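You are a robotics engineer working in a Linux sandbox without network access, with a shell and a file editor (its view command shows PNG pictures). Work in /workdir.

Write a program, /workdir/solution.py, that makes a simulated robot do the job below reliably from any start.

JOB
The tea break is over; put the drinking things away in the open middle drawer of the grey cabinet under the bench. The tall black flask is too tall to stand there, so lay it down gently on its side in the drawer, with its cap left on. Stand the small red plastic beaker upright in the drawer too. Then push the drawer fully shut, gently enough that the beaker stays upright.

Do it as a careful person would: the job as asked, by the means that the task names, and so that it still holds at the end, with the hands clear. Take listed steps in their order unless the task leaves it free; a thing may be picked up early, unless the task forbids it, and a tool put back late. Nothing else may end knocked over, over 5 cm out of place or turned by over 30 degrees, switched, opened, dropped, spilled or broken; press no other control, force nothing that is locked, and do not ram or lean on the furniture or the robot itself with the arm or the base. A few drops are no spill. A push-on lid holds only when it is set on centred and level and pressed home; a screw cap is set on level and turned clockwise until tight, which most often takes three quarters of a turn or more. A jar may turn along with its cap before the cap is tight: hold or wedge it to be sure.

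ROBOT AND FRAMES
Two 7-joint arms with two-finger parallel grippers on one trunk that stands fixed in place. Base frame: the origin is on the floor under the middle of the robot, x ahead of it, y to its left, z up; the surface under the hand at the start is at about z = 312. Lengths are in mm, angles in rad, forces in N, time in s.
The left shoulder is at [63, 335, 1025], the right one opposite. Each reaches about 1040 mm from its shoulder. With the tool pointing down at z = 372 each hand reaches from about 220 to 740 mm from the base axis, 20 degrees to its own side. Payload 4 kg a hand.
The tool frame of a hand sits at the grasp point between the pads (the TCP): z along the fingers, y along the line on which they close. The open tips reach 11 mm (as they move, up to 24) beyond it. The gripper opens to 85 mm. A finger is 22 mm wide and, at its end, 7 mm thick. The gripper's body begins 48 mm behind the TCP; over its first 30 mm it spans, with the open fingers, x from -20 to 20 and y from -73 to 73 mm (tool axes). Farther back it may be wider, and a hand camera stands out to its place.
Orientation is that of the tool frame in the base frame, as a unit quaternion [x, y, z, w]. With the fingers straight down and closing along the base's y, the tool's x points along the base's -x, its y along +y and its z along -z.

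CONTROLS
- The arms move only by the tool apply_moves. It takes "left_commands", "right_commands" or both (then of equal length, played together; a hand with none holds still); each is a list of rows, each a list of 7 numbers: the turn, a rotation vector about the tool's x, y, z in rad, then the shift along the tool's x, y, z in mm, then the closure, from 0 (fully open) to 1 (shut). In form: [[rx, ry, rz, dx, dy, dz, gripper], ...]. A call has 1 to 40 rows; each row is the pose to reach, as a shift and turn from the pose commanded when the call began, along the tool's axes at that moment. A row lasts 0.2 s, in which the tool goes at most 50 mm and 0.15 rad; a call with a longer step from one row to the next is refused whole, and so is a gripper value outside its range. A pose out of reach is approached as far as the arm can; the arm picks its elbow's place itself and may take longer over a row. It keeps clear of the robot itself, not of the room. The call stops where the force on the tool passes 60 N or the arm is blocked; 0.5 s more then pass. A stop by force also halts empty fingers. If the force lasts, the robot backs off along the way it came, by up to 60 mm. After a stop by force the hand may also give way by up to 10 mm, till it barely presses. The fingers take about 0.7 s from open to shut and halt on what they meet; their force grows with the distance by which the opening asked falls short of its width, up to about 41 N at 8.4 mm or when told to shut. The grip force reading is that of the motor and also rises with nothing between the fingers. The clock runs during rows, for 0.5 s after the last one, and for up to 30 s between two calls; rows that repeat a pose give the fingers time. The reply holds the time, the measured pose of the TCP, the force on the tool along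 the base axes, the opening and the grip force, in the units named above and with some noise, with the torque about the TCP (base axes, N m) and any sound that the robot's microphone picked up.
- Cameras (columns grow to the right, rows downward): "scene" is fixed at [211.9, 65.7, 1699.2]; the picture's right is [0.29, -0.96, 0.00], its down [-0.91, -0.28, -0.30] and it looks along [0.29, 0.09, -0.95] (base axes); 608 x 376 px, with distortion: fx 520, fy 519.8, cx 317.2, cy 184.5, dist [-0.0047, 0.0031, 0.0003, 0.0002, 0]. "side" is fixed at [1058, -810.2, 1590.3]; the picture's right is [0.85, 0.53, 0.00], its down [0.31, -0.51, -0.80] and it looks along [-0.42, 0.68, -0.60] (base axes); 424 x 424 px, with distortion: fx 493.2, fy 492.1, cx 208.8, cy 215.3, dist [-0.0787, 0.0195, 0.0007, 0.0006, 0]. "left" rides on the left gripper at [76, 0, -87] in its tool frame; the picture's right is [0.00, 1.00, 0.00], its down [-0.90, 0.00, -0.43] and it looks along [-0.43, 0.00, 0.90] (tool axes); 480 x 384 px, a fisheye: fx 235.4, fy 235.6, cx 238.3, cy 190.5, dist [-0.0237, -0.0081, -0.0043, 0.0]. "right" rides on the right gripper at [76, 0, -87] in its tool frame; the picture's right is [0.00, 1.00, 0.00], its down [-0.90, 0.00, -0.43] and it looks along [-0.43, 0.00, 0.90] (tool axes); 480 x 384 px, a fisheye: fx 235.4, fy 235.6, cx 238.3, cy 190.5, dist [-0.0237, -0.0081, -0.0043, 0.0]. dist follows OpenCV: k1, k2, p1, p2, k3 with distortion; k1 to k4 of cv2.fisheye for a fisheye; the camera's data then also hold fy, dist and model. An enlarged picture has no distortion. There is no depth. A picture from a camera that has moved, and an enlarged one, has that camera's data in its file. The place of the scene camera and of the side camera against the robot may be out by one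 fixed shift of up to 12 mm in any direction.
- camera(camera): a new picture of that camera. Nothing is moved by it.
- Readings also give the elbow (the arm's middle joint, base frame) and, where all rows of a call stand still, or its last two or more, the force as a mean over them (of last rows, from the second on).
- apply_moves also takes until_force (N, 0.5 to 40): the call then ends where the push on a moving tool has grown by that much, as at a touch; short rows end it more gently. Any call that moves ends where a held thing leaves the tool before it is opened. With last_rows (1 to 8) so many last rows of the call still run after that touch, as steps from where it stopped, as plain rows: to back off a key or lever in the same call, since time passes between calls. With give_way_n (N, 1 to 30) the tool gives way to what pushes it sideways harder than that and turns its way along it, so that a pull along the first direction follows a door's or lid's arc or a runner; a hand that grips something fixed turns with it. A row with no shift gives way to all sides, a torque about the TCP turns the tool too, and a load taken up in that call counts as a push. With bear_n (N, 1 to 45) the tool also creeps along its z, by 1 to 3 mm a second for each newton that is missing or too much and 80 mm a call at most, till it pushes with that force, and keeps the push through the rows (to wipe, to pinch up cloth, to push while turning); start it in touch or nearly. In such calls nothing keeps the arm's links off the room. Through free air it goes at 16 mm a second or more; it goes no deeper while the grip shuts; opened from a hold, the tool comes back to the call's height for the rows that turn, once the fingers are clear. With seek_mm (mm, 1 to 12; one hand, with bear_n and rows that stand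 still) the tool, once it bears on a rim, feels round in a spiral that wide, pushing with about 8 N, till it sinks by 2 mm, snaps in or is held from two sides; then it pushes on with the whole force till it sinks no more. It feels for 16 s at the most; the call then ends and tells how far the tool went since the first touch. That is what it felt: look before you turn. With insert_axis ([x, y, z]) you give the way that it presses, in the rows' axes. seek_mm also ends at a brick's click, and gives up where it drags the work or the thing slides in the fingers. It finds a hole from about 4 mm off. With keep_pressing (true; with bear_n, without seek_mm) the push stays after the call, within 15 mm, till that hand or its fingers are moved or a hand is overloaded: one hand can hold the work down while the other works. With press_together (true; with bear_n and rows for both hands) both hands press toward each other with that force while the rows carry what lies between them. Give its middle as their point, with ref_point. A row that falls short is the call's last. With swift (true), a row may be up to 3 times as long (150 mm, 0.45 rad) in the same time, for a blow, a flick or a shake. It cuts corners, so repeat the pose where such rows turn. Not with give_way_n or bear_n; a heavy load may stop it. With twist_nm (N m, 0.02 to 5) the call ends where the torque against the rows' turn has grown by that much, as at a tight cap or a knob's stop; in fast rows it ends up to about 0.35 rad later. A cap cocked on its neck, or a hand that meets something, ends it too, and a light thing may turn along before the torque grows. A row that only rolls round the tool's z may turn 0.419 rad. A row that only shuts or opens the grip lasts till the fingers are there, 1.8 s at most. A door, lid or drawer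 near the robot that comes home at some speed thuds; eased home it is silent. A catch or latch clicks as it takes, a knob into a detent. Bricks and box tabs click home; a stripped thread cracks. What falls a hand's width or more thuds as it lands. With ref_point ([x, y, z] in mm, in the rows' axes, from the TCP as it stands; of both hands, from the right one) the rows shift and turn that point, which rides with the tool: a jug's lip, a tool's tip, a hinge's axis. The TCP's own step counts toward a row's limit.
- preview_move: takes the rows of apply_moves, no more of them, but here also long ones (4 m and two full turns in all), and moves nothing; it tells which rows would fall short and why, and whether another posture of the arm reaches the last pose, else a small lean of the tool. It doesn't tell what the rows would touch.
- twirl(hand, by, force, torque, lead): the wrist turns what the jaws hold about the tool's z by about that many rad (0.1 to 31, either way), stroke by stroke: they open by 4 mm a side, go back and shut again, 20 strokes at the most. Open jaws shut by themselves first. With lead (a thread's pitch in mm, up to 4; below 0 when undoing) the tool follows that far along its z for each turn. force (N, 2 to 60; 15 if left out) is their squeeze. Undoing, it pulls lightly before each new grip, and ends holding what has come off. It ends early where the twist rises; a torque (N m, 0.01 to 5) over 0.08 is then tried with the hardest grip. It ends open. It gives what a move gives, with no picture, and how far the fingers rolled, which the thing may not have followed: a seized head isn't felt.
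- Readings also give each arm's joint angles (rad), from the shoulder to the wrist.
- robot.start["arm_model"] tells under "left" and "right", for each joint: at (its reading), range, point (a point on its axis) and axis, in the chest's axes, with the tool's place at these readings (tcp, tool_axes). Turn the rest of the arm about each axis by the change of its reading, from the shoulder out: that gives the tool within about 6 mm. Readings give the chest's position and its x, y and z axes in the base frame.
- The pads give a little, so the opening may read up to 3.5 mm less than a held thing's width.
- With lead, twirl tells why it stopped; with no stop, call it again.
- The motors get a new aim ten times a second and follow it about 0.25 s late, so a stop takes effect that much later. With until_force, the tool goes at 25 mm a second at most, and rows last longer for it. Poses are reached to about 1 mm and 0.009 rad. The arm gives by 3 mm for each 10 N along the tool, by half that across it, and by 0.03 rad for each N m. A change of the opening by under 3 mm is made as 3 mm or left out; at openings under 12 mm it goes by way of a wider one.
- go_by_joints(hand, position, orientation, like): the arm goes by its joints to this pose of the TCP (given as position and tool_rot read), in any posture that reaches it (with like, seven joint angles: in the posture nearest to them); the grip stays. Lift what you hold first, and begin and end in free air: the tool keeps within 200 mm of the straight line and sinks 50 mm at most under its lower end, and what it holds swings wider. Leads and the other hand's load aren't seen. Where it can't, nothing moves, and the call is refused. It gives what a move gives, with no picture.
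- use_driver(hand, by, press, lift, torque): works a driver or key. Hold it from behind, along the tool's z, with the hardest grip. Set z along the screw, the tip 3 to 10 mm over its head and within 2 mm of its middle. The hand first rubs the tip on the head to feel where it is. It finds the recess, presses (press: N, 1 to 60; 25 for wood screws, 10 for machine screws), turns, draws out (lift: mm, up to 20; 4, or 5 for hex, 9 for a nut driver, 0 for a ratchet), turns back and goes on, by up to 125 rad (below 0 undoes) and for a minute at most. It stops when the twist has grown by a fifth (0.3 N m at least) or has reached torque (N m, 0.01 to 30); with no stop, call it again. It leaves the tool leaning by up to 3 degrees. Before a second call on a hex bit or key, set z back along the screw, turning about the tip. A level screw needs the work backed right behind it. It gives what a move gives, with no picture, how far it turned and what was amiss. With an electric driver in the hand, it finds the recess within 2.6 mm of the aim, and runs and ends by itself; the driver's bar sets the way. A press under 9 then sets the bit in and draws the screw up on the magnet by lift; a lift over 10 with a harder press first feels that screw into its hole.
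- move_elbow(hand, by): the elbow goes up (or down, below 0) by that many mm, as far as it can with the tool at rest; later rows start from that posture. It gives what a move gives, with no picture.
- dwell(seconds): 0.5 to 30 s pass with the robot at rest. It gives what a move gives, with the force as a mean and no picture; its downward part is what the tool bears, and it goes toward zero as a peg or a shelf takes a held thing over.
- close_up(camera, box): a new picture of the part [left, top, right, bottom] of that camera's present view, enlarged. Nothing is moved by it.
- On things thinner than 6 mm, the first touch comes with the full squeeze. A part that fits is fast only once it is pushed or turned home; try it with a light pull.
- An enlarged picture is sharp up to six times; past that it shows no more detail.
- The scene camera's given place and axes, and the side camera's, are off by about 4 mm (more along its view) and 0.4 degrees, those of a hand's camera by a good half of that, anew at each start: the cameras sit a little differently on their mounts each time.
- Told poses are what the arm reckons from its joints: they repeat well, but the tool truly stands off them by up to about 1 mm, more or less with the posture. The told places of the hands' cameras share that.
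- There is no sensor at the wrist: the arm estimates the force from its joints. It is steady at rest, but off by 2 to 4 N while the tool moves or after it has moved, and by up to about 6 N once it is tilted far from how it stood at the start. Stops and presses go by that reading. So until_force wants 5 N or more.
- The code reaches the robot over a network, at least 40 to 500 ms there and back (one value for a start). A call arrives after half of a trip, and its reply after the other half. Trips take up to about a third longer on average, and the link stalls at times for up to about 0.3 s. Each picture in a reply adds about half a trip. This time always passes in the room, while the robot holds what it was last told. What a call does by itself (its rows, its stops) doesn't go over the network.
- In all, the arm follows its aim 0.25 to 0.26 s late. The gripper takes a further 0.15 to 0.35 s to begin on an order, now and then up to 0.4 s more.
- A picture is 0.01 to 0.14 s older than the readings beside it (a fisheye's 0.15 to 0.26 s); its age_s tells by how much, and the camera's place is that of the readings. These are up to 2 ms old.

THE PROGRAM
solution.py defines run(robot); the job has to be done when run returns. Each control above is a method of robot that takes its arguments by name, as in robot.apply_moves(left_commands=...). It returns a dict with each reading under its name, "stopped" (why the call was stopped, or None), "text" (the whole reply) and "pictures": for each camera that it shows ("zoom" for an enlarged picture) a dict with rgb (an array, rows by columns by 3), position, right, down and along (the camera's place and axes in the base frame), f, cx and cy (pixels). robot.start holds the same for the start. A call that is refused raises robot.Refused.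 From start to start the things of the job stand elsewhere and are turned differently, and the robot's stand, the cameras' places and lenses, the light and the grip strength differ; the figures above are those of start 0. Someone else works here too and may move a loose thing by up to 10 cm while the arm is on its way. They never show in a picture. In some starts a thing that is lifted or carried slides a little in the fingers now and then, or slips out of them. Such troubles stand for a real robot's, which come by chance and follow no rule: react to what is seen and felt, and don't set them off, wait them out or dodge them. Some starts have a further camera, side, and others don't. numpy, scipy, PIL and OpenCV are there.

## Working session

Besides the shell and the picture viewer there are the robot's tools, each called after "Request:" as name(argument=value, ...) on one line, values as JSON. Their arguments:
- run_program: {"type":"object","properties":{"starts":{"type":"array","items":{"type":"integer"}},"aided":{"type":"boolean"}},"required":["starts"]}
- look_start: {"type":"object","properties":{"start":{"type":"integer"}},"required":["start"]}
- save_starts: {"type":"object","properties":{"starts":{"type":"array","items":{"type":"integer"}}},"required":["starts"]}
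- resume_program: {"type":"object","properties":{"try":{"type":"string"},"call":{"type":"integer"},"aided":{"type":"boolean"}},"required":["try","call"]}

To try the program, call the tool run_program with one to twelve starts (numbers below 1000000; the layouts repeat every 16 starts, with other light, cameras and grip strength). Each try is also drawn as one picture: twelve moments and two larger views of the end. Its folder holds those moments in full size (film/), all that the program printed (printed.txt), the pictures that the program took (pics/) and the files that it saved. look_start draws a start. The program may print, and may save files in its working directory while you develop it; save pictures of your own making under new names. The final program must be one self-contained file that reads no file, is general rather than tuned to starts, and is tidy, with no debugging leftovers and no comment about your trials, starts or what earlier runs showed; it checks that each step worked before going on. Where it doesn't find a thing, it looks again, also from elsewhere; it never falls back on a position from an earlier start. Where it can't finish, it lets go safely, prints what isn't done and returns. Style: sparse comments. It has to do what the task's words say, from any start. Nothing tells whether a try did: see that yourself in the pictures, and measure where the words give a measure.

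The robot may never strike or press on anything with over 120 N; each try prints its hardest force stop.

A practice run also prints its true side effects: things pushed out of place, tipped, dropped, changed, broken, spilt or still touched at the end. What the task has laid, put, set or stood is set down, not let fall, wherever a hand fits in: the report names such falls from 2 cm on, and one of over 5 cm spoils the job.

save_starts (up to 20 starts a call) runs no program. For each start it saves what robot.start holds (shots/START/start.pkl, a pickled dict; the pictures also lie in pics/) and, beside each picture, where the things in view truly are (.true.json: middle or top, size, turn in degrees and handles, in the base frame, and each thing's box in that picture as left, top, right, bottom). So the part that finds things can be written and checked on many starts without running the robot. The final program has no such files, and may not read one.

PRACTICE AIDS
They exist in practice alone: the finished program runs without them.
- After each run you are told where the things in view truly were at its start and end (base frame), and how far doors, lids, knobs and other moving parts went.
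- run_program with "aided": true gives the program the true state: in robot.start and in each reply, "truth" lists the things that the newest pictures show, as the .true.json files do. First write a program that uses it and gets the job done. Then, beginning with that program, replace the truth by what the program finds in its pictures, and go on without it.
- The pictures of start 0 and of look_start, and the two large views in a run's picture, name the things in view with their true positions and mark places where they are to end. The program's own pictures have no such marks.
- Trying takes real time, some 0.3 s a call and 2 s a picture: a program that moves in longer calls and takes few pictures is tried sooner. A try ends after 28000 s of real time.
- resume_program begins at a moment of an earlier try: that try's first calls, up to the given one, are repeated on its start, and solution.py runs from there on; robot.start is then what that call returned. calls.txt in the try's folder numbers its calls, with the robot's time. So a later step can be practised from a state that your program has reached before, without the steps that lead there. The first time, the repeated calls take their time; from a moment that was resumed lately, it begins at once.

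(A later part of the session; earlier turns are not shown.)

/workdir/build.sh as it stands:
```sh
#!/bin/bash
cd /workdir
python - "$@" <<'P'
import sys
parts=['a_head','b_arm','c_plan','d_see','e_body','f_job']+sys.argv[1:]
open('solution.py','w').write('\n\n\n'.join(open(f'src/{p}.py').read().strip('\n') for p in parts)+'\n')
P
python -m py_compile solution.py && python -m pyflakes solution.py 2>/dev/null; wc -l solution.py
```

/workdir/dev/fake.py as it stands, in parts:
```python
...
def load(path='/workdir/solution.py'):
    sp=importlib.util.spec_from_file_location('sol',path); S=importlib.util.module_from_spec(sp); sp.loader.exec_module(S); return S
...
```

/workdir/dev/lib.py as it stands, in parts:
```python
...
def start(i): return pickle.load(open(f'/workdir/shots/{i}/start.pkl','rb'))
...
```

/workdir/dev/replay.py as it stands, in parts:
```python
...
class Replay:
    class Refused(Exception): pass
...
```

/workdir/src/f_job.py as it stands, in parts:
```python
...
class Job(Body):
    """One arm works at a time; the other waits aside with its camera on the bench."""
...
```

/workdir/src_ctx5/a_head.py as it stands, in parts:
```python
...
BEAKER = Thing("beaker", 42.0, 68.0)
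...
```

View /workdir/runs/030_start240330/film.png

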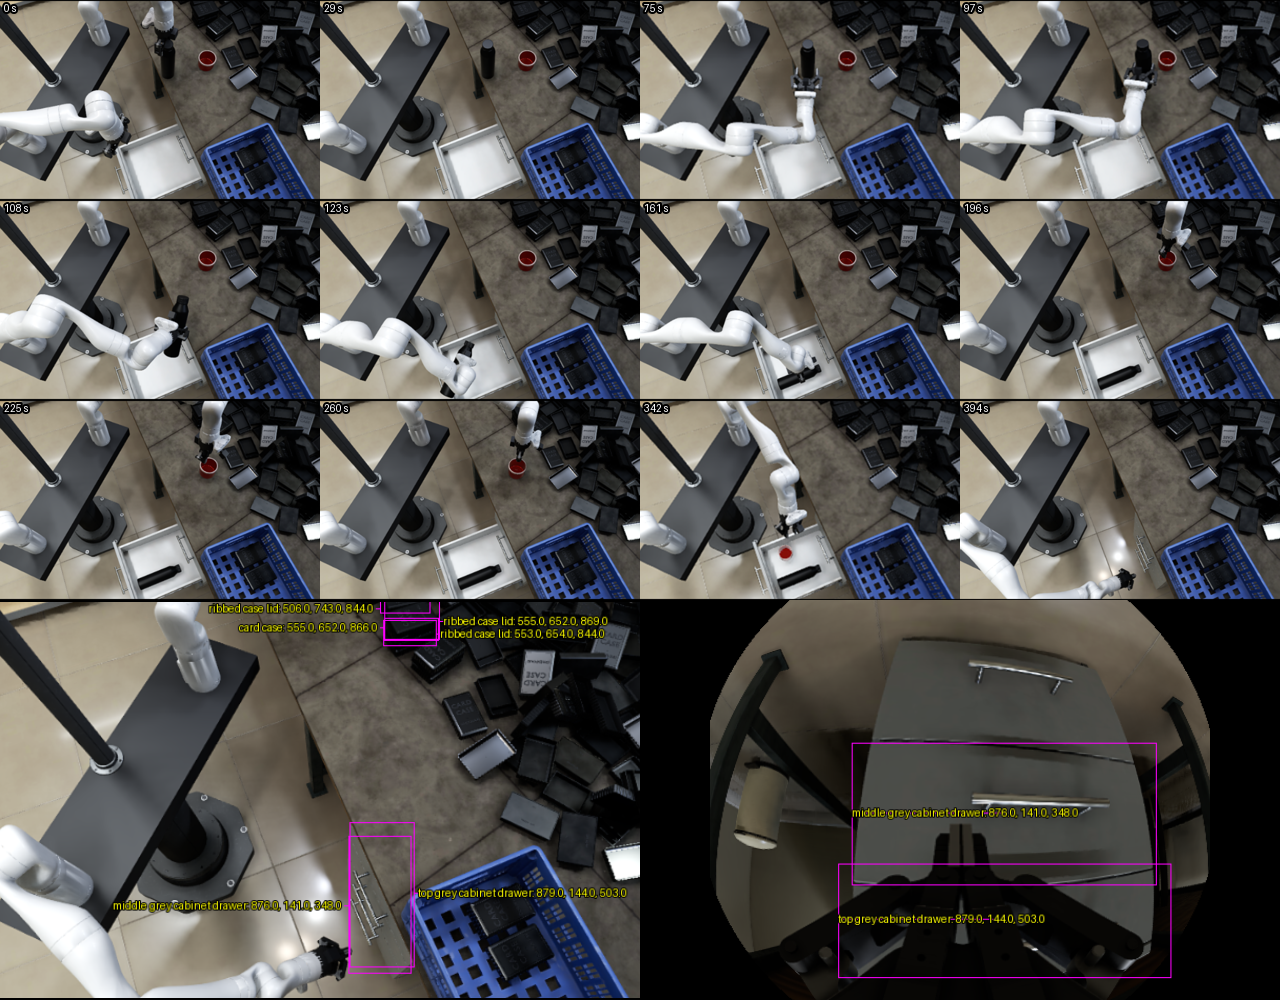

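```bash
cd /workdir; cat src/b_arm.py src/d_see.py; grep -n -i -E "open\(|pickle|truth|np\.save|imwrite|\.save\(|time\.sleep|dwell" solution.py
```

```text
# ---------------------------------------------------------------- arms

def hand_balls(width):
    """Balls (x, y, z, radius) that cover the wrist, its cameras and the gripper, in the tool frame."""
    half = width / 2
    tip = SHUT_TIP - 13 * (width / OPEN) ** 2
    balls = [(0, 0, -250, 56), (0, 0, -200, 48), (0, 0, -155, 48), (0, 0, -112, 46), (0, 0, -72, 27),
             (58, 27, -168, 36), (58, -27, -168, 36), (82, 0, -97, 27), (55, 0, -120, 24)]
    for s in (-1, 1):
        balls += [(0, s * (half + 4), tip - 11, 13), (0, s * (half + 7), tip - 29, 15),
                  (0, s * (0.75 * half + 20), tip - 52, 23), (0, s * (0.4 * half + 32), -76, 27)]
    return np.array(balls, float)


class Arm:
    """Kinematics of one arm, for many postures at once."""

    def __init__(self, start, hand):
        model = start["arm_model"][hand]
        axes, chest = np.array(start["chest axes"]).T, np.array(start["chest position"])
        self.hand = hand
        self.side = 1 if hand == "left" else -1
        self.zero = np.array(model["at"])
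        self.low, self.high = np.array(model["range"]).T
        self.points = np.array(model["point"]) @ axes.T + chest
        self.axes = unit(np.array(model["axis"]) @ axes.T)
        self.skew = np.cross(np.eye(3), self.axes[:, None])
        self.tcp = axes @ model["tcp"] + chest
        self.tool = axes @ np.array(model["tool_axes"]).T

    def forward(self, q):
        """TCP, tool axes, joint points and joint axes for postures q (n by 7)."""
        rot, shift = np.tile(np.eye(3), (len(q), 1, 1)), np.zeros((len(q), 3))
        points, axes = [], []
        for point, axis, k, angle in zip(self.points, self.axes, self.skew, (q - self.zero).T):
            points.append(rot @ point + shift)
            axes.append(rot @ axis)
            angle = angle[:, None, None]
            rot = rot @ (np.eye(3) + np.sin(angle) * k + (1 - np.cos(angle)) * (k @ k))
            shift = points[-1] - rot @ point
        return rot @ self.tcp + shift, rot @ self.tool, np.stack(points, 1), np.stack(axes, 1)

    def solve(self, q, p, rot, rounds, damping=1e-4):
        """Least joint motion toward tool poses; also tells which of them were reached."""
        for k in range(rounds + 1):
            tcp, tool, points, axes = self.forward(q)
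            error = np.hstack([(p - tcp) / 500, rotvec(rot @ tool.transpose(0, 2, 1))])
            if k == rounds:
                return q, np.abs(error).max(1) < 0.004
            jac = np.concatenate([np.cross(axes, tcp[:, None] - points) / 500, axes], 2)
            square = jac.transpose(0, 2, 1) @ jac + damping * np.eye(6)
            step = (jac @ np.linalg.solve(square, error[..., None]))[..., 0]
            step /= np.maximum(1, np.abs(step).max(1, keepdims=True) / 0.5)
            q = np.clip(q + step, self.low + 0.1, self.high - 0.1)

    def slack(self, q):
        """Angle left to the nearest joint limit."""
        return np.minimum(q - self.low, self.high - q).min(-1)

    def balls(self, q, tool_balls):
        """Centres and radii of balls over the upper arm (5), the forearm (5) and the hand."""
        tcp, tool, points, _ = self.forward(q)
        shoulder, elbow, wrist = points[:, 1, None], points[:, 3, None], points[:, 5, None]
        share = np.linspace(0.2, 1, 5)[:, None]
        centres = np.concatenate([shoulder + share * (elbow - shoulder), elbow + share * (wrist - elbow),
                                  tcp[:, None] + tool_balls[:, :3] @ tool.transpose(0, 2, 1)], 1)
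        radii = np.r_[68, 60, 62, 70, 78, 68, 54, 50, 60, 68, tool_balls[:, 3]]
        return centres, radii, tool

    def post(self):
        """Balls over the arm's foot and shoulder."""
        shoulder = self.points[1]
        return np.array([[*self.points[0, :2], shoulder[2] - drop, radius]
                         for drop, radius in ((0, 78), (70, 66), (140, 56), (210, 58))])


# ---------------------------------------------------------------- seeing

class View:
    """One picture with its camera. Its layers are brightness, redness and the nearness of balls that hide things."""

    def __init__(self, picture, balls, hand_eye=None):
        self.picture, self.balls, self.on_hand = picture, balls, hand_eye is not None
        self.eye = hand_eye if self.on_hand else np.array(picture["position"], float)
        self.axes = np.array([picture["right"], picture["down"], picture["along"]], float).T
        self.fisheye = picture.get("model") == "fisheye"
        rgb = cv2.GaussianBlur(np.asarray(picture["rgb"], np.float32), (0, 0), 0.7)
        cover = np.full(rgb.shape[:2], 1e5, np.float32)
        if self.fisheye:
            rows, columns = np.indices(cover.shape)
            cover[np.hypot(columns - picture["cx"], rows - picture["cy"]) > picture["f"]] = 0
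        rays = balls[:, :3] - self.eye
        distances = np.linalg.norm(rays, axis=1)
        for k in np.argsort(-distances):
            radius = balls[k, 3] + 0.01 * distances[k]
            if distances[k] > 1.1 * radius and rays[k] @ self.axes[:, 2] > 0.3 * radius:
                half = np.arcsin(radius / distances[k])
                cone = heading(np.linspace(0, 2 * np.pi, 24), half - np.pi / 2) @ frame(rays[k], (0.6, 0.48, 0.64)).T
                outline = np.clip(np.column_stack(self.project(self.eye + 100 * cone)[:2]), -9000, 9000)
                mask = cv2.fillPoly(np.zeros(cover.shape, np.uint8), [outline.round().astype(np.int32)], 1)
                cover[(mask > 0) & (cover > 0)] = distances[k]
        light = rgb.mean(2) / (rgb[cover != 0].mean() + 10)
        red = np.clip((rgb[..., 0] - rgb[..., 1:].max(2)) / (rgb[..., 0] + 10), 0, 0.8)
        self.layers = np.dstack([light, red, 1 / (cover + 1)])

    def error(self, point):
        """How far the camera's data may misplace a point."""
        distance = np.linalg.norm(point - self.eye)
        return 1.5 + 0.005 * distance if self.on_hand else 10 + 0.007 * distance

    def level_error(self, point):
        """How far they may misplace it along a level surface."""
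        return self.error(point) / max(0.05, unit(self.eye - point)[2])

    def project(self, points):
        """Columns, rows and distances."""
        picture = self.picture
        x, y, z = np.moveaxis(((points - self.eye) @ self.axes).astype(np.float32), -1, 0)
        off = np.hypot(x, y) + 1e-6
        k1, k2, k3, _, k5 = map(float, [*picture.get("dist", ()), 0, 0, 0, 0, 0][:5])
        r = np.arctan2(off, z) if self.fisheye else off / np.maximum(z, 1)
        square = np.minimum(r * r, 1.5)
        scale = r / off * (1 + square * (k1 + square * (k2 + square * (k3 if self.fisheye else k5))))
        return (float(picture["cx"]) + float(picture["f"]) * scale * x,
                float(picture["cy"]) + float(picture.get("fy", picture["f"])) * scale * y, np.hypot(off, z))

    def read(self, columns, rows, distances):
        """Brightness, redness, and whether these spots are in sight."""
        maps = (np.float32(part).reshape(len(part), -1) for part in (columns, rows))
        values = cv2.remap(self.layers, *maps, cv2.INTER_LINEAR, borderValue=(0, 0, 1)).reshape(*columns.shape, 3)
        return values[..., 0], values[..., 1], values[..., 2] * distances < 1

    def beside(self, curves, reach):
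        """What shows left and right of each piece of the curves, and the pieces' lengths in the picture."""
        u, v, distances = self.project(curves)
        du, dv, distances = np.diff(u), np.diff(v), distances[..., 1:]
        u, v, length = u[..., 1:] - du / 2, v[..., 1:] - dv / 2, np.hypot(du, dv) + 1e-3
        step = np.maximum(reach * float(self.picture["f"]) / distances, 1.2) / length
        return (self.read(u + dv * step, v - du * step, distances),
                self.read(u - dv * step, v + du * step, distances), length)


def soft(contrast, scale):
    return contrast / (np.abs(contrast) + scale)


def climb(score, guess, spread, reaches, rng, count=120):
    """Random search round a guess; reach tells the score how far off an edge may still lie."""
    guess, spread = np.array(guess, float), np.array(spread, float)
    for reach in np.geomspace(*reaches, 10):
        trials = guess + spread * rng.normal(size=(count, len(guess)))
        best = trials[np.argsort(-score(trials, float(reach)))[:count // 10]]
        guess, spread = best.mean(0), 0.4 * spread + 0.6 * best.std(0)
    return guess


def peaks(spots, values, apart, count):
    """Indices of the best values whose spots lie apart."""
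    found, values = [], values.copy()
    while len(found) < count and values.max() > -1e9:
        found.append(values.argmax())
        values[np.linalg.norm(spots - spots[found[-1]], axis=1) < apart] = -np.inf
    return found


# Straight pieces of one half of the open gripper's outline as its camera sees it, in the tool frame.
GRIPPER = np.array([
    [(11, -48.4, 8.3), (11, -43.2, 9.1)], [(11, -43.2, 9.1), (-11, -43.2, 14.1)],
    [(-11, -43.2, 14.1), (-11, -43.2, -24.6)], [(19.4, -31.2, -47.1), (19.4, -20.3, -60.2)],
    [(3.3, -17.1, -44.4), (3.6, -9.6, -44.4)], [(3.6, -9.6, -44.4), (-0.6, 0, -44.4)],
])


def fit_mount(shots, rng):
    """Where a hand's camera sits in the tool frame, from (picture, tool axes) with the fingers open."""
    lines = np.linspace(*np.vstack([GRIPPER, GRIPPER * (1, -1, 1)]).transpose(1, 0, 2), 7, axis=1)
    views = [View(picture, np.zeros((0, 4)), rot @ MOUNT) for picture, rot in shots]
    spread = np.array([2.0, 2.0, 3.0])

    def score(trials, reach):
        total = -0.005 * ((trials / spread) ** 2).sum(1)
        for view, (_, rot) in zip(views, shots):
            left, right, _ = view.beside((lines - trials[:, None, None]) @ rot.T, reach)
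            total += np.abs(soft(left[0] - right[0], 0.2).mean(2)).mean(1)
        return total

    return MOUNT + climb(score, np.zeros(3), 1.5 * spread, (3.0, 0.5), rng)


FLASK_OUTLINE = np.array([(0, 34), (207, 34), (237, 23.2), (266, 23.7)])  # height and radius
LEAST_FLASK_FIT = 0.45


def flask_silhouettes(feet, axes, eye):
    """Closed curves with their inside on the left, for many places."""
    eye_height = ((eye - feet) * axes).sum(1, keepdims=True)
    toward = eye - feet - eye_height * axes
    eye_radius = np.linalg.norm(toward, axis=1, keepdims=True) + 1e-6
    basis = np.stack([toward / eye_radius, np.cross(axes, toward / eye_radius), axes], 1)
    h, r = FLASK_OUTLINE.T
    grazing = np.arccos(np.clip((r[:-1] + np.diff(r) / np.diff(h) * (eye_height - h[:-1])) / eye_radius, -1, 1))
    corners = np.hstack([np.pi * (eye_height < h[0]), np.repeat(grazing, 2, 1), np.pi * (eye_height > h[-1])])
    pieces = np.full(2 * len(h) - 1, 1)
    pieces[[0, -1]], pieces[1::2] = 5, np.diff(h) // 14 + 1
    steps = np.interp(np.arange(pieces.sum() + 1), np.r_[0, pieces.cumsum()], np.arange(2 * len(h)))
    blend = np.maximum(0, 1 - np.abs(steps - np.arange(2 * len(h))[:, None]))
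    blend = np.hstack([blend, blend[:, -2::-1]])
    angle = corners @ blend * np.where(np.arange(blend.shape[1]) < len(steps), 1, -1)
    height, radius = np.repeat(h, 2) @ blend, np.repeat(r, 2) @ blend
    own = np.broadcast_arrays(radius * np.cos(angle), radius * np.sin(angle), height)
    return feet[:, None] + np.stack(own, -1) @ basis


def match_flask(view, feet, axes, reach):
    """How well the flask would fit the picture at each place, and which share of it is in sight."""
    curves = flask_silhouettes(feet, axes, view.eye)
    (light, _, inside), (light_out, _, outside), length = view.beside(curves, reach)
    deeper = view.beside(curves, max(reach, 9.0))[0][0]
    fit = soft(light_out - light, 0.15) * np.clip(1.6 - 2 * deeper, 0, 1)
    weight = np.sqrt(length)
    end_on = np.abs((unit(view.eye - feet - axes * FLASK.height / 2) * axes).sum(1, keepdims=True)) > 0.93
    shown = weight * (inside & outside & ~end_on)
    return (fit * shown).sum(1) / (shown + 0.1 * weight).sum(1), shown.sum(1) / weight.sum(1)


def fit_flask(views, place, spread, reach, rng, axes=np.eye(3)):
    """The place near this one that fits the pictures best, and how well.

    spread gives the shifts along and the turns round axes that are tried.
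    """
    centre = middle(FLASK, place)
    shares = np.array([match_flask(view, place.foot[None], place.axis[None], reach)[1][0] for view in views])
    weights = (shares > 0.2) * shares / np.array([view.error(centre) for view in views]) ** 2
    if not weights.any():
        return place, 0.0
    weights = weights / weights.sum()

    def places(trials):
        ways = turn(trials[:, 3:] @ axes.T) @ place.axis
        return centre + trials[:, :3] @ axes.T - ways * FLASK.height / 2, ways

    def score(trials, reach):
        feet, ways = places(trials)
        return sum(weight * match_flask(view, feet, ways, max(reach, 0.4 * view.error(centre)))[0]
                   for view, weight in zip(views, weights) if weight > 0.02)

    ends = np.array([climb(score, np.zeros(6), spread, (first, 1.0), rng) for first in (reach, reach / 3)])
    fits = score(ends, 2.0)
    return Place(*(part[fits.argmax()] for part in places(ends))), float(fits.max())


def find_hold(views, p, rot, held, seen, rng):
    """The flask's place in the frame of the tool that holds it."""
    slides, tilts = grid(np.arange(-40, 121, 5), np.radians(np.arange(-42, 43, 3))).T
    axes = turn(np.outer(tilts, (0, 1, 0))) @ held.axis
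    feet = -(FLASK_GRIP + slides)[:, None] * axes
    fits = sum(match_flask(view, p + feet @ rot.T, axes @ rot.T, 5.0)[0] / view.error(p) for view in views)
    found = [fit_flask(views, placed(guess, p, rot), (4, 1.5, 4, 0, 0.04, 0.01), 6.0, rng, rot)
             for guess in (seen, Place(feet[fits.argmax()], axes[fits.argmax()]))]
    place, fit = found[found[1][1] > found[0][1] + 0.08]
    return Place((place.foot - p) @ rot, place.axis @ rot) if fit > 0.35 else seen


def spots_to_try(room, in_drawer, step, near):
    x0, x1, y0, y1 = room.area(in_drawer)
    spots = grid(np.arange(x0, x1, step), np.arange(y0, y1, step))
    return spots if near is None else spots[np.linalg.norm(spots - room.to_room(near)[:2], axis=1) < 170]


def search_flask(views, room, state, rng, near=None):
    """The best place for the flask in this state, and how well it fits."""
    spots = spots_to_try(room, state.in_drawer, 9 if state.stance else 13, near and middle(FLASK, near))
    angles = np.radians(np.arange(0, 360, 360 if state.stance else 12))
    feet, axes = lay_out(FLASK, room, state, np.repeat(spots, len(angles), 0), np.tile(angles, len(spots)))
    values = np.zeros(len(feet))
    for view, part in product(views, np.array_split(np.arange(len(feet)), len(feet) // 2000 + 1)):
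        fit, shown = match_flask(view, feet[part], axes[part], 8.0 if state.stance and view.on_hand else 12.0)
        values[part] += fit * np.sqrt(shown)
    guesses = [Place(feet[k], axes[k]) for k in peaks(feet, values, 30, 3)] + [near] * (near is not None)
    spread = (7, 7, 0, 0, 0, 0 if state.stance else 0.1)
    return max((fit_flask(views, guess, spread, 10.0, rng) for guess in guesses), key=lambda found: found[1])


# The beaker's wall flares by FLARE per mm of height; its radii are given as at the foot. Its lip is pale.
FLARE, OUTSIDE, MOUTH, LIP, LIP_HEIGHT = 0.07, 38.6, 35.2, 40.0, 57.0
STANCES = (UPRIGHT, LYING, UPENDED)
LEAST_BEAKER_FIT = 0.72


def red_spots(views, room, levels, near=None):
    """Where the beaker's middle may be, the likeliest first."""
    spots = [spots_to_try(room, in_drawer, 8, near) for in_drawer in levels]
    spots = np.vstack([middle(BEAKER, lay_out(BEAKER, room, State(in_drawer, UPRIGHT), part, 0 * part[:, 0]))
                       for in_drawer, part in zip(levels, spots)])
    probes = np.vstack([radius * heading(np.arange(12) * np.pi / 6) for radius in (14, 34, 80)])
    values = np.zeros(len(spots))
    for view in views:
        _, red, shown = view.read(*view.project(spots[:, None] + probes))
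        values += (red * shown) @ np.repeat((0.5, 0.5, -1), 12) / 12
    return [spots[k] for k in peaks(spots, values, 90, 2) if values[k] > 0.12]


def beaker_parts(feet, axes, eye, rays):
    """For each place and each ray: whether it meets the red part, whether the lip, and how squarely."""
    start, axes, top = np.float32(eye - feet), np.float32(axes), BEAKER.height
    height, rise = (start * axes).sum(1, keepdims=True), axes @ rays.T + 1e-9
    a, b = np.maximum(1 - rise ** 2, 1e-6), start @ rays.T - height * rise
    c = (start ** 2).sum(1, keepdims=True) - height ** 2

    def least_radius(low, high):
        h = np.clip(height - b / a * rise, low, high)
        t = (h - height) / rise
        return np.sqrt(np.abs(c + t * (2 * b + a * t))) - FLARE * h

    into_mouth = (height > top) & (least_radius(top, top) < MOUTH)
    before_lip = into_mouth | (height < LIP_HEIGHT) & (least_radius(0, LIP_HEIGHT) < OUTSIDE)
    lip = (least_radius(LIP_HEIGHT, top) < LIP) & ~before_lip
    floor = (least_radius(0, 0) < OUTSIDE) & (into_mouth | (height < 0))
    facing = np.where(floor, np.abs(rise), np.sqrt(np.maximum(0, a - (a * c - b * b) / BEAKER.radius ** 2)))
    return (least_radius(0, top) < OUTSIDE) & ~lip, lip, facing


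def patch(view, room, centre):
    """Rays that reach this point's surroundings, their brightness and redness, and the share of its core in sight."""
    offsets = grid(*[np.arange(-76, 76, 2.5)] * 2)
    offsets = offsets[np.hypot(*offsets.T) < 76]
    points = centre + offsets @ frame(centre - view.eye, (0.6, 0.48, 0.64))[:, :2].T
    light, red, shown = (part[0] for part in view.read(*view.project(points[None])))
    rays = unit(points - view.eye)
    if centre[2] < WALL_TOP:
        drops = np.minimum(0, np.c_[[WALL_TOP, PANEL_TOP, BENCH_Z]] - view.eye[2])
        crossings = view.eye + rays[:, None] / rays[:, None, 2:] * drops
        free = box_distance(room.to_room(crossings), FURNITURE[:1] + room.drawer_boxes(room.gap))
        shown &= free.min(1) > view.error(centre)
    return np.float32(rays[shown]), light[shown], red[shown], shown[np.hypot(*offsets.T) < 48].mean()


def fit_beaker(view, room, centre, rng, last=None):
    """For each stance, the place near this point that fits the picture best, and how well; None if too little shows."""
    rays, light, red, share = patch(view, room, centre)
    if share < 0.55:
        return None
    in_drawer = centre[2] < WALL_TOP
    red = red - red.mean()
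    pale = np.clip(light / np.percentile(light, 75), 0.9, 1.6) * (not in_drawer)
    found = []
    for stance in STANCES:
        def places(trials):
            return lay_out(BEAKER, room, State(in_drawer, stance), trials[:, :2], trials[:, 2])

        def score(trials, _=None):
            body, lip, facing = beaker_parts(*places(trials), view.eye, rays)
            # Seen at a slant, the glossy wall mirrors its surroundings; in the drawer these are white.
            model = body * np.minimum(0.75, (0.05 if in_drawer else 0.3) + 0.85 * facing) + lip * np.float32(0.1)
            misfit = ((model - model.mean(1, keepdims=True) - red) ** 2).sum(1) / (red @ red + 0.002 * len(red))
            return 1 - misfit + 0.3 * (lip @ (pale - pale.mean())) / (lip.sum(1) + 60)

        x, y, _ = room.to_room(centre)
        shifts = np.arange(-24, 25, 6 if stance else 8)
        trials = grid(x + shifts, y + shifts, np.radians(np.arange(0, 360, 360 if stance else 30)))
        guesses = list(trials[peaks(heading(trials[:, 2]), score(trials), 0.9, 3)])
        if last and state_of(last).stance == stance:
            guesses.append((*room.to_room(middle(BEAKER, last))[:2], np.arctan2(*last.axis[1::-1]) - room.yaw))
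        ends = np.array([climb(score, guess, (4, 4, 0.2), (1, 1), rng, 40) for guess in guesses])
        fits = score(ends)
        found.append((Place(*(part[fits.argmax()] for part in places(ends))), float(fits.max())))
    return found


# Straight edges: their ends in the room frame, how surely their left side is the brighter one when
# seen from their right and from their left, and how far the two shades reach. The first
# RIDING of them move with the drawer, and their x counts from its front.
RIDING = 9
EDGES = [
    ((20, -OUTER_HALF, WALL_TOP), (330, -OUTER_HALF, WALL_TOP), 1, 1, 20),
    ((330, OUTER_HALF, WALL_TOP), (20, OUTER_HALF, WALL_TOP), 1, 1, 20),
    ((330, -INNER_HALF, WALL_TOP), (35, -INNER_HALF, WALL_TOP), 0.8, 0.5, 5),
    ((35, INNER_HALF, WALL_TOP), (330, INNER_HALF, WALL_TOP), 0.8, 0.5, 5),
    ((0, PANEL_HALF, PANEL_TOP), (0, -PANEL_HALF, PANEL_TOP), 1, 0.8, 20),
    ((PANEL, -PANEL_HALF, PANEL_TOP), (PANEL, PANEL_HALF, PANEL_TOP), 1, 0, 8),
    ((INNER_FRONT, -INNER_HALF, WALL_TOP), (INNER_FRONT, INNER_HALF, WALL_TOP), 0.6, 0, 5),
    ((0, -PANEL_HALF, PANEL_TOP), (PANEL, -PANEL_HALF, PANEL_TOP), 0.7, 0.5, 12),
    ((PANEL, PANEL_HALF, PANEL_TOP), (0, PANEL_HALF, PANEL_TOP), 0.7, 0.5, 12),
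    ((0, -160, PANEL_TOP + 3), (0, 160, PANEL_TOP + 3), 0, 0.8, 20),
    ((0, -210, 470), (0, -210, 595), 0.7, 0.7, 20),
    ((0, 210, 595), (0, 210, 470), 0.7, 0.7, 20),
] + [((BENCH_EDGE, y, BENCH_Z), (BENCH_EDGE, y - 300, BENCH_Z), 0.7, -0.5, 12) for y in (200, 500, 800)]
PIVOT = 200.0  # a trial room is x, y, yaw and gap, with x and y taken this far behind the drawer's front


def match_room(view, trials, reach):
    """How well the edges would fit the picture for each trial room, and which share of them is in sight."""
    starts, ends, from_right, from_left, margins = (np.array(column) for column in zip(*EDGES))
    points = np.tile(np.linspace(starts, ends, 11, axis=1) - (PIVOT, 0, 0), (len(trials), 1, 1, 1))
    points[:, RIDING:, :, 0] += trials[:, 3, None, None]
    points = points @ turn(-UP * trials[:, 2:3])[:, None] + (trials[:, :3] * (1, 1, 0))[:, None, None]
    side = np.cross(points[:, :, 1] - points[:, :, 0], view.eye - points[:, :, 0])[..., 2]
    left, right, _ = view.beside(points, np.minimum(reach, margins)[:, None])
    weights = np.where(side > 0, from_left, from_right)[..., None] * (left[2] & right[2])
    return (soft(left[0] - right[0], 0.2) * weights).mean((1, 2)), np.abs(weights).mean((1, 2))


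def trial_room(x, y, yaw, gap):
    return Room(*((x, y) + (gap - PIVOT) * heading(yaw)[:2]), yaw, gap)


def fit_room(views, room, spread, rng):
    """The room near this one that fits the pictures best, and how well."""
    pivot = room.to_base((PIVOT - room.gap, 0, WALL_TOP))
    errors = np.array([view.error(pivot) for view in views])
    weights = errors ** -2 / (errors ** -2).sum()

    def score(trials, reach):
        return sum(weight * match_room(view, trials, max(reach, 0.4 * error))[0]
                   for view, weight, error in zip(views, weights, errors))

    scale = np.array([1, 1, 0.003, 1.5])
    best = climb(score, (*pivot[:2], room.yaw, room.gap), spread * scale, (spread, 3.0), rng)
    # Parallel edges are easily mistaken for each other, so slide the drawer's front, then the cabinet's face.
    for way in ((*heading(best[2])[:2], 0, -1), (0, 0, 0, 1)):
        trials = best + np.outer(np.arange(-3.5 * spread, 3.5 * spread, 2), way)
        votes = sum(maximum_filter1d(match_room(view, trials, 3.0)[0], int(error / 4) * 2 + 1)
                    for view, error in zip(views, errors))
        best = trials[(votes + score(trials, 3.0)).argmax()]
    best = climb(score, best, 2.5 * scale, (3.0, 2.0), rng)
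    shown = weights @ [match_room(view, best[None], 3.0)[1][0] for view in views]
    return trial_room(*best), float(score(best[None], 3.0)[0] / (shown + 0.1))


def search_room(views, rng):
    """Looks for a bright patch of the drawer's size, then for the edges round it."""
    spots = grid(np.arange(0, 1101, 25), np.arange(-1000, 1001, 25), [DRAWER_Z + 40])
    probes = np.vstack([radius * heading(np.arange(12) * np.pi / 6) for radius in (60, 130, 310)])
    values = np.zeros(len(spots))
    for view in views:
        light, _, shown = view.read(*view.project(spots[:, None] + probes))
        light = np.log(light + 0.3) * shown
        inner, outer = (light[:, part].sum(1) / (shown[:, part].sum(1) + 0.01) for part in (slice(24), slice(24, 36)))
        values += (inner - outer) * shown[:, :24].mean(1) * shown[:, 24:].mean(1)
    found = []
    for k in peaks(spots, values, 150, 4):
        trials = grid(np.arange(-75, 76, 25), np.arange(-75, 76, 25), np.arange(72) * np.pi / 36, [390])
        trials[:, :2] += spots[k, :2]
        fits = sum(match_room(view, trials, 16.0)[0] for view in views)
        for best in trials[peaks(heading(trials[:, 2]), fits, 0.5, 2)]:
            gaps = grid(*best[:3, None], np.arange(300, 461, 8))
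            best = gaps[sum(match_room(view, gaps, 12.0)[0] for view in views).argmax()]
            found.append(fit_room(views, trial_room(*best), 12.0, rng))
    return max(found, key=lambda room: room[1])
```

```bash
cd /workdir; cp solution.py dev/solution_clean_v1.py; md5sum solution.py; cat src/y_b.py src/y_drop.py; sed -n 1,85p src/z_log.py | head -60
```

```text
5453ddc4f7f6eefb7849813ee16668fa  solution.py
DROPS = {'beaker': ['drawer']}
open_inject = '''
WHAT = {WHAT}
_follow = Job.follow
def follow(self, hand, route):
    rng = np.random.default_rng(int(abs(self.robot.start['right_position'][0]) * 10 + abs(self.robot.start['left_position'][1]) * 1000))
    if not self.load or self.load.thing.name not in WHAT or hasattr(self, 'dropped_' + self.load.thing.name):
        yield from _follow(self, hand, route)
        return
    thing = self.load.thing
    where = rng.choice(WHAT[thing.name])
    steps = _follow(self, hand, route)
    if where == 'drawer':
        yield from steps
        self.shift(hand, UP * -rng.uniform(20, 130))
    elif where == 'way':
        for _ in zip(range(rng.integers(1, 5)), steps):
            yield
    else:
        p = self.room.to_room(self.pose(hand)[0])
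        self.shift(hand, self.room.axes @ (rng.uniform(80, 170) - p[0], rng.uniform(-40, 40), 0))
    if where != 'way':
        p, rot = self.pose(hand)
        space = self.space(hand, thing)
        for _ in range(60):
            new = turn(heading(rng.uniform(0, 6.28)) * rng.uniform(0.8, 1.3)) @ rot
            q, ok = self.arms[hand].solve(self.joints(hand)[None], p, new, 12)
            if ok[0] and space.clearance(q, self.tool_balls(hand))[0] > 5 and np.abs(q - self.joints(hand)).max() < 1.6:
                self.glide(hand, [(p, new)], 10)
                break
    setattr(self, 'dropped_' + thing.name, True)
    opening, self.load = self.load.grasp.opening, None
    self.grip(hand, opening if thing is FLASK else 50)
    self.robot.dwell(seconds=2)
    self.robot.camera(camera='scene'); self.robot.camera(camera=other_hand(hand))
    t = self.robot.truth['black flask' if thing is FLASK else 'red beaker']
    print('DROP', thing.name, where, self.room.to_room(t['centre']).round(0), 'tilt', t['tilt'], 'yaw', t['yaw'] - 45)
    raise Setback('rig drop')
Job.follow = follow
'''.replace('{WHAT}', repr(DROPS))
# ---- development wrapper
import inspect, pickle, time
np.set_printoptions(precision=1, suppress=True, linewidth=250, legacy='1.25')
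KEEP = ('black flask', 'red beaker', 'flask cap', 'middle grey cabinet drawer', 'middle grey cabinet drawer inside')
NOTES = []
open_inject = ''


class Logged:
    def __init__(s, robot):
        s.r, s.start, s.Refused, s.log = robot, robot.start, robot.Refused, []
        s.state = robot.start
        s.truth = {t['name']: t for t in robot.start.get('truth', [])}

    def __getattr__(s, name):
        def call(**arguments):
            tag = '/'.join(f.function for f in inspect.stack(0)[1:9][::-1] if f.function in TAGS)
            try:
                reply = getattr(s.r, name)(**arguments)
            except s.Refused as e:
                print('REFUSED', len(s.log), tag, str(e)[:100]); raise
            if 'left_position' in reply:
                s.state = reply
                if reply['stopped'] or reply.get('heard'):
                    odd = 'as much as was asked' not in str(reply['stopped']) and reply.get('heard') != 'click' or tag.split('/')[-1] not in ('set_down', 'push')
                    (print if odd else lambda *a: NOTES.append(' '.join(map(str, a))))(' ', len(s.log), tag, reply['clock'], str(reply['stopped'])[:130], reply.get('heard'))
            s.truth.update({t['name']: t for t in reply.get('truth', [])})
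            s.log.append(dict(name=name, args=arguments, tag=tag, pictures=reply.get('pictures'), text=reply.get('text') if reply.get('stopped') or reply.get('heard') else None,
                              state={k: v for k, v in s.state.items() if k not in ('pictures', 'truth', 'text', 'arm_model')},
                              truth={t['name']: t for t in reply.get('truth', []) if t['name'] in KEEP}))
            return reply
        return call


TAGS = ('survey', 'find', 'track', 'check_way', 'go_by_joints', 'has_slid', 'pick', 'put', 'put_back', 'set_down', 'shut', 'use', 'travel', 'back_off', 'grip', 'check', 'push')
_run = run


def run(robot):
    R = Logged(robot)

    def note(thing, place, text):
        who = [f.function for f in inspect.stack(0)[1:8]]
        t = R.truth.get('black flask' if thing is FLASK else 'red beaker')
        head = f"{len(R.log)} {'/'.join(w for w in who[::-1] if w in TAGS)} {thing.name}"
        if place is None:
            return NOTES.append(f"{head} NONE {text}")
        e = (middle(thing, place) - t['centre']).round(0) if t else middle(thing, place).round(0)
        tilt = np.degrees(np.arccos(np.clip(place.axis[2], -1, 1)))
        bad = t and (np.linalg.norm(e) > 25 or abs(tilt - t['tilt']) > 25)
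        NOTES.append(f"{head} {[int(v) for v in state_of(place)]} {text} err {e} tilt {tilt:.0f}/{t and t['tilt']} {'BAD' if bad else ''}")

    _see, _fit, _search, _slid = Job.see, fit_beaker, search_flask, Job.has_slid
    FITS = []

    def see(self, thing, *a, **k):
        FITS.clear(); t0 = time.process_time()
        place = _see(self, thing, *a, **k)
        note(thing, place, f"fits {FITS} t {time.process_time() - t0:.1f}")
        return place
```

```bash
cd /workdir; cat > src/y_fail.py <<'E'
_run0 = run


def run(robot):
    truth = {t['name']: t for t in robot.start['truth']}
    x = truth['black flask']['centre'][0]
    mode = 'refuse_beaker' if abs(x - 491) < 3 else 'refuse_flask' if abs(x - 605) < 3 else 'push' if abs(x - 529) < 3 else 'blind' if abs(x - 707) < 3 else 'reach'
    print('MODE', mode)
    done = set()
    _put, _glide, _see, _plan_pick = Job.put, Job.glide, Job.see, Job.plan_pick

    def put(self, states):
        if mode == 'refuse_' + self.load.thing.name and not done:
            done.add(1)
            raise robot.Refused('rig')
        return _put(self, states)

    def glide(self, hand, poses, step, **options):
        if mode == 'push' and step == 1.5 and options.get('until_force') in (12, 20) and len(done) < 2:
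            done.add(len(done))
            return 'rig'
        return _glide(self, hand, poses, step, **options)

    def see(self, thing, *a, **k):
        return None if mode == 'blind' and thing is BEAKER else _see(self, thing, *a, **k)

    def plan_pick(self, thing, state):
        return None if mode == 'reach' and thing is BEAKER else _plan_pick(self, thing, state)

    Job.put, Job.glide, Job.see, Job.plan_pick = put, glide, see, plan_pick
    _run0(robot)
E
./build.sh y_fail
```

```text
1451 solution.py
```

Request:
run_program(starts=[32,33,34,35,36], aided=true)

```text
start 32: the program ran to its end; ended at 211 s after 127 calls; force stops 0; side effects: none; picture: runs/031_start32/film.png
truly, at the start (base frame, mm): black flask middle [491.0, 274.0, 911.0], turned -171.0 degrees; middle grey cabinet drawer inside top [568.0, -26.0, 312.0], turned -45.0 degrees; red beaker middle [667.0, 242.0, 814.0], turned 37.0 degrees; middle grey cabinet drawer middle [522.0, -71.0, 348.0], slid to 400.0 (shut 0.0, open 455.0); flask cap middle [491.0, 274.0, 1035.0], turned -171.0 degrees
truly, at the end (base frame, mm): black flask middle [546.0, -129.0, 346.0], turned 135.0 degrees; middle grey cabinet drawer inside top [568.0, -26.0, 312.0], turned -45.0 degrees; red beaker middle [645.0, 263.0, 814.0], turned 24.0 degrees; middle grey cabinet drawer middle [522.0, -71.0, 348.0], slid to 400.0 (shut 0.0, open 455.0); ribbed case lid middle [796.0, 437.0, 806.0], turned 54.0 degrees; ribbed case lid middle [710.0, 539.0, 791.0], turned -48.0 degrees; case base middle [941.0, 322.0, 791.0], turned -6.0 degrees; case base middle [895.0, 466.0, 791.0], turned -24.0 degrees; ribbed case lid middle [915.0, 469.0, 813.0], turned -86.0 degrees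; ribbed case lid middle [869.0, 567.0, 843.0], turned 69.0 degrees; ribbed case lid middle [585.0, 671.0, 844.0], turned 63.0 degrees
truly, parts that move: middle grey cabinet drawer slides from 0 (shut) to 455 (open) mm: 400 at the start, 400 to 400 on the way, 400 at the end; top grey cabinet drawer slides from 0 (shut) to 455 (open) mm: 0 at the start, 0 to 0 on the way, 0 at the end
MODE refuse_beaker
The flask needs another go: it slid in the fingers.
Not done: standing the beaker in the drawer, shutting the drawer (rig).

start 33: the program ran to its end; ended at 106 s after 65 calls; force stops 0; side effects: none; picture: runs/031_start33/film.png
truly, at the start (base frame, mm): black flask middle [605.0, 166.0, 911.0], turned 78.0 degrees; middle grey cabinet drawer inside top [568.0, -26.0, 312.0], turned -45.0 degrees; red beaker middle [726.0, 314.0, 814.0], turned -155.0 degrees; middle grey cabinet drawer middle [522.0, -71.0, 348.0], slid to 400.0 (shut 0.0, open 455.0); flask cap middle [605.0, 166.0, 1035.0], turned 78.0 degrees
truly, at the end (base frame, mm): black flask middle [589.0, 382.0, 911.0], turned 73.0 degrees; middle grey cabinet drawer inside top [568.0, -26.0, 312.0], turned -45.0 degrees; red beaker middle [726.0, 314.0, 814.0], turned -155.0 degrees; middle grey cabinet drawer middle [522.0, -71.0, 348.0], slid to 400.0 (shut 0.0, open 455.0); flask cap middle [589.0, 382.0, 1035.0], turned 73.0 degrees; ribbed case lid middle [934.0, 63.0, 831.0], turned 47.0 degrees; card case middle [934.0, 63.0, 828.0], turned 47.0 degrees; ribbed case lid middle [933.0, 64.0, 806.0], turned 45.0 degrees; card case middle [933.0, 64.0, 803.0], turned 45.0 degrees; ribbed case lid middle [796.0, 437.0, 806.0], turned 54.0 degrees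; ribbed case lid middle [484.0, 723.0, 869.0], turned 45.0 degrees; card case middle [484.0, 723.0, 866.0], turned 45.0 degrees; ribbed case lid middle [482.0, 725.0, 844.0], turned 49.0 degrees; card case middle [482.0, 725.0, 841.0], turned 49.0 degrees; case base middle [941.0, 322.0, 791.0], turned -6.0 degrees; ribbed case lid middle [486.0, 726.0, 819.0], turned 45.0 degrees
truly, parts that move: middle grey cabinet drawer slides from 0 (shut) to 455 (open) mm: 400 at the start, 400 to 400 on the way, 400 at the end
MODE refuse_flask
Not done: laying the flask in the drawer, standing the beaker in the drawer, shutting the drawer (rig).

start 34: the program ran to its end; ended at 329 s after 169 calls; force stops 0; side effects: none; picture: runs/031_start34/film.png
truly, at the start (base frame, mm): black flask middle [529.0, 307.0, 911.0], turned -123.0 degrees; middle grey cabinet drawer inside top [603.0, -62.0, 312.0], turned -45.0 degrees; red beaker middle [801.0, 210.0, 814.0], turned -89.0 degrees; middle grey cabinet drawer middle [558.0, -107.0, 348.0], slid to 400.0 (shut 0.0, open 455.0); flask cap middle [529.0, 307.0, 1035.0], turned -123.0 degrees
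truly, at the end (base frame, mm): black flask middle [884.0, 122.0, 346.0], turned 135.0 degrees; red beaker middle [761.0, 209.0, 346.0], turned -142.0 degrees; middle grey cabinet drawer middle [841.0, 176.0, 348.0], slid to -0.0 (shut 0.0, open 455.0); top grey cabinet drawer middle [843.0, 179.0, 503.0], slid to 0.0 (shut 0.0, open 455.0); ribbed case lid middle [520.0, 687.0, 869.0], turned 45.0 degrees; card case middle [520.0, 687.0, 866.0], turned 45.0 degrees; ribbed case lid middle [518.0, 690.0, 844.0], turned 49.0 degrees; card case middle [518.0, 690.0, 841.0], turned 49.0 degrees; ribbed case lid middle [471.0, 778.0, 844.0], turned 37.0 degrees
truly, parts that move: middle grey cabinet drawer slides from 0 (shut) to 455 (open) mm: 400 at the start, 0 to 400 on the way, -0 at the end; top grey cabinet drawer slides from 0 (shut) to 455 (open) mm: 0 at the start, 0 to 0 on the way, 0 at the end; bottom grey cabinet drawer slides from 0 (shut) to 455 (open) mm: 0 at the start, 0 to 0 on the way, 0 at the end
MODE push
The drawer needs another go: it did not come home.
The flask and the beaker are in the drawer, and the drawer is shut.

start 35: the program ran to its end; ended at 84 s after 32 calls; force stops 0; side effects: none; picture: runs/031_start35/film.png
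truly, at the start (base frame, mm): black flask middle [707.0, 235.0, 911.0], turned 13.0 degrees; middle grey cabinet drawer inside top [639.0, -26.0, 312.0], turned -45.0 degrees; red beaker middle [643.0, 401.0, 814.0], turned 145.0 degrees; middle grey cabinet drawer middle [593.0, -71.0, 348.0], slid to 400.0 (shut 0.0, open 455.0); flask cap middle [707.0, 235.0, 1035.0], turned 13.0 degrees
truly, at the end (base frame, mm): black flask middle [707.0, 235.0, 911.0], turned 13.0 degrees; middle grey cabinet drawer inside top [639.0, -26.0, 312.0], turned -45.0 degrees; red beaker middle [643.0, 401.0, 814.0], turned 145.0 degrees; middle grey cabinet drawer middle [593.0, -71.0, 348.0], slid to 400.0 (shut 0.0, open 455.0); flask cap middle [707.0, 235.0, 1035.0], turned 13.0 degrees
truly, parts that move: middle grey cabinet drawer slides from 0 (shut) to 455 (open) mm: 400 at the start, 400 to 400 on the way, 400 at the end
MODE blind
Not done: laying the flask in the drawer, standing the beaker in the drawer, shutting the drawer (the beaker was not found).

start 36: the program ran to its end; ended at 192 s after 139 calls; force stops 0; side effects: none; picture: runs/031_start36/film.png
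truly, at the start (base frame, mm): black flask middle [544.0, 248.0, 911.0], turned 6.0 degrees; middle grey cabinet drawer inside top [603.0, -61.0, 312.0], turned -45.0 degrees; red beaker middle [681.0, 213.0, 814.0], turned -132.0 degrees; middle grey cabinet drawer middle [558.0, -107.0, 348.0], slid to 400.0 (shut 0.0, open 455.0); flask cap middle [544.0, 248.0, 1035.0], turned 6.0 degrees
truly, at the end (base frame, mm): black flask middle [509.0, -60.0, 345.0], turned -45.0 degrees; middle grey cabinet drawer inside top [603.0, -61.0, 312.0], turned -45.0 degrees; red beaker middle [681.0, 213.0, 814.0], turned -132.0 degrees; middle grey cabinet drawer middle [558.0, -107.0, 348.0], slid to 400.0 (shut 0.0, open 455.0); flask cap middle [597.0, 28.0, 345.0], turned -45.0 degrees; ribbed case lid middle [519.0, 688.0, 869.0], turned 45.0 degrees; card case middle [519.0, 688.0, 866.0], turned 45.0 degrees; ribbed case lid middle [518.0, 690.0, 844.0], turned 49.0 degrees; card case middle [518.0, 690.0, 841.0], turned 49.0 degrees; ribbed case lid middle [470.0, 778.0, 844.0], turned 37.0 degrees
truly, parts that move: middle grey cabinet drawer slides from 0 (shut) to 455 (open) mm: 400 at the start, 400 to 400 on the way, 400 at the end; top grey cabinet drawer slides from 0 (shut) to 455 (open) mm: 0 at the start, 0 to 0 on the way, 0 at the end
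MODE reach
The flask needs another go: it slid in the fingers.
The beaker cannot be reached where it is.
The beaker cannot be reached where it is.
The beaker cannot be reached where it is.
The beaker cannot be reached where it is.
The beaker cannot be reached where it is.
The beaker cannot be reached where it is.
The beaker cannot be reached where it is.
The beaker cannot be reached where it is.
The beaker cannot be reached where it is.
The beaker cannot be reached where it is.
Not done: standing the beaker in the drawer, shutting the drawer (the beaker is not in the drawer as it should be).
```

```bash
cd /workdir; ./build.sh z_log y_b y_drop; tail -30 src/z_log.py
```

```text
1549 solution.py
    def see(self, thing, *a, **k):
        FITS.clear(); t0 = time.process_time()
        place = _see(self, thing, *a, **k)
        note(thing, place, f"fits {FITS} t {time.process_time() - t0:.1f}")
        return place

    def fit(*a):
        found = _fit(*a)
        FITS.append(found and [round(f, 2) for _, f in found])
        return found

    def search(*a):
        found = _search(*a)
        FITS.append(round(found[1], 2))
        return found

    def slid(self):
        result = _slid(self)
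        if self.load.thing is FLASK:
            p, rot = self.pose(self.load.hand)
            note(FLASK, Place(p + rot @ self.load.seen.foot, rot @ self.load.seen.axis), f"slid {result}")
        return result
    Job.see, Job.has_slid = see, slid
    globals().update(fit_beaker=fit, search_flask=search)
    exec(open_inject, globals())
    try:
        _run(R)
    finally:
        open('notes.txt', 'w').write('\n'.join(NOTES) + '\n')
        pickle.dump(dict(start=robot.start, log=R.log), open('log.pkl', 'wb'))
```

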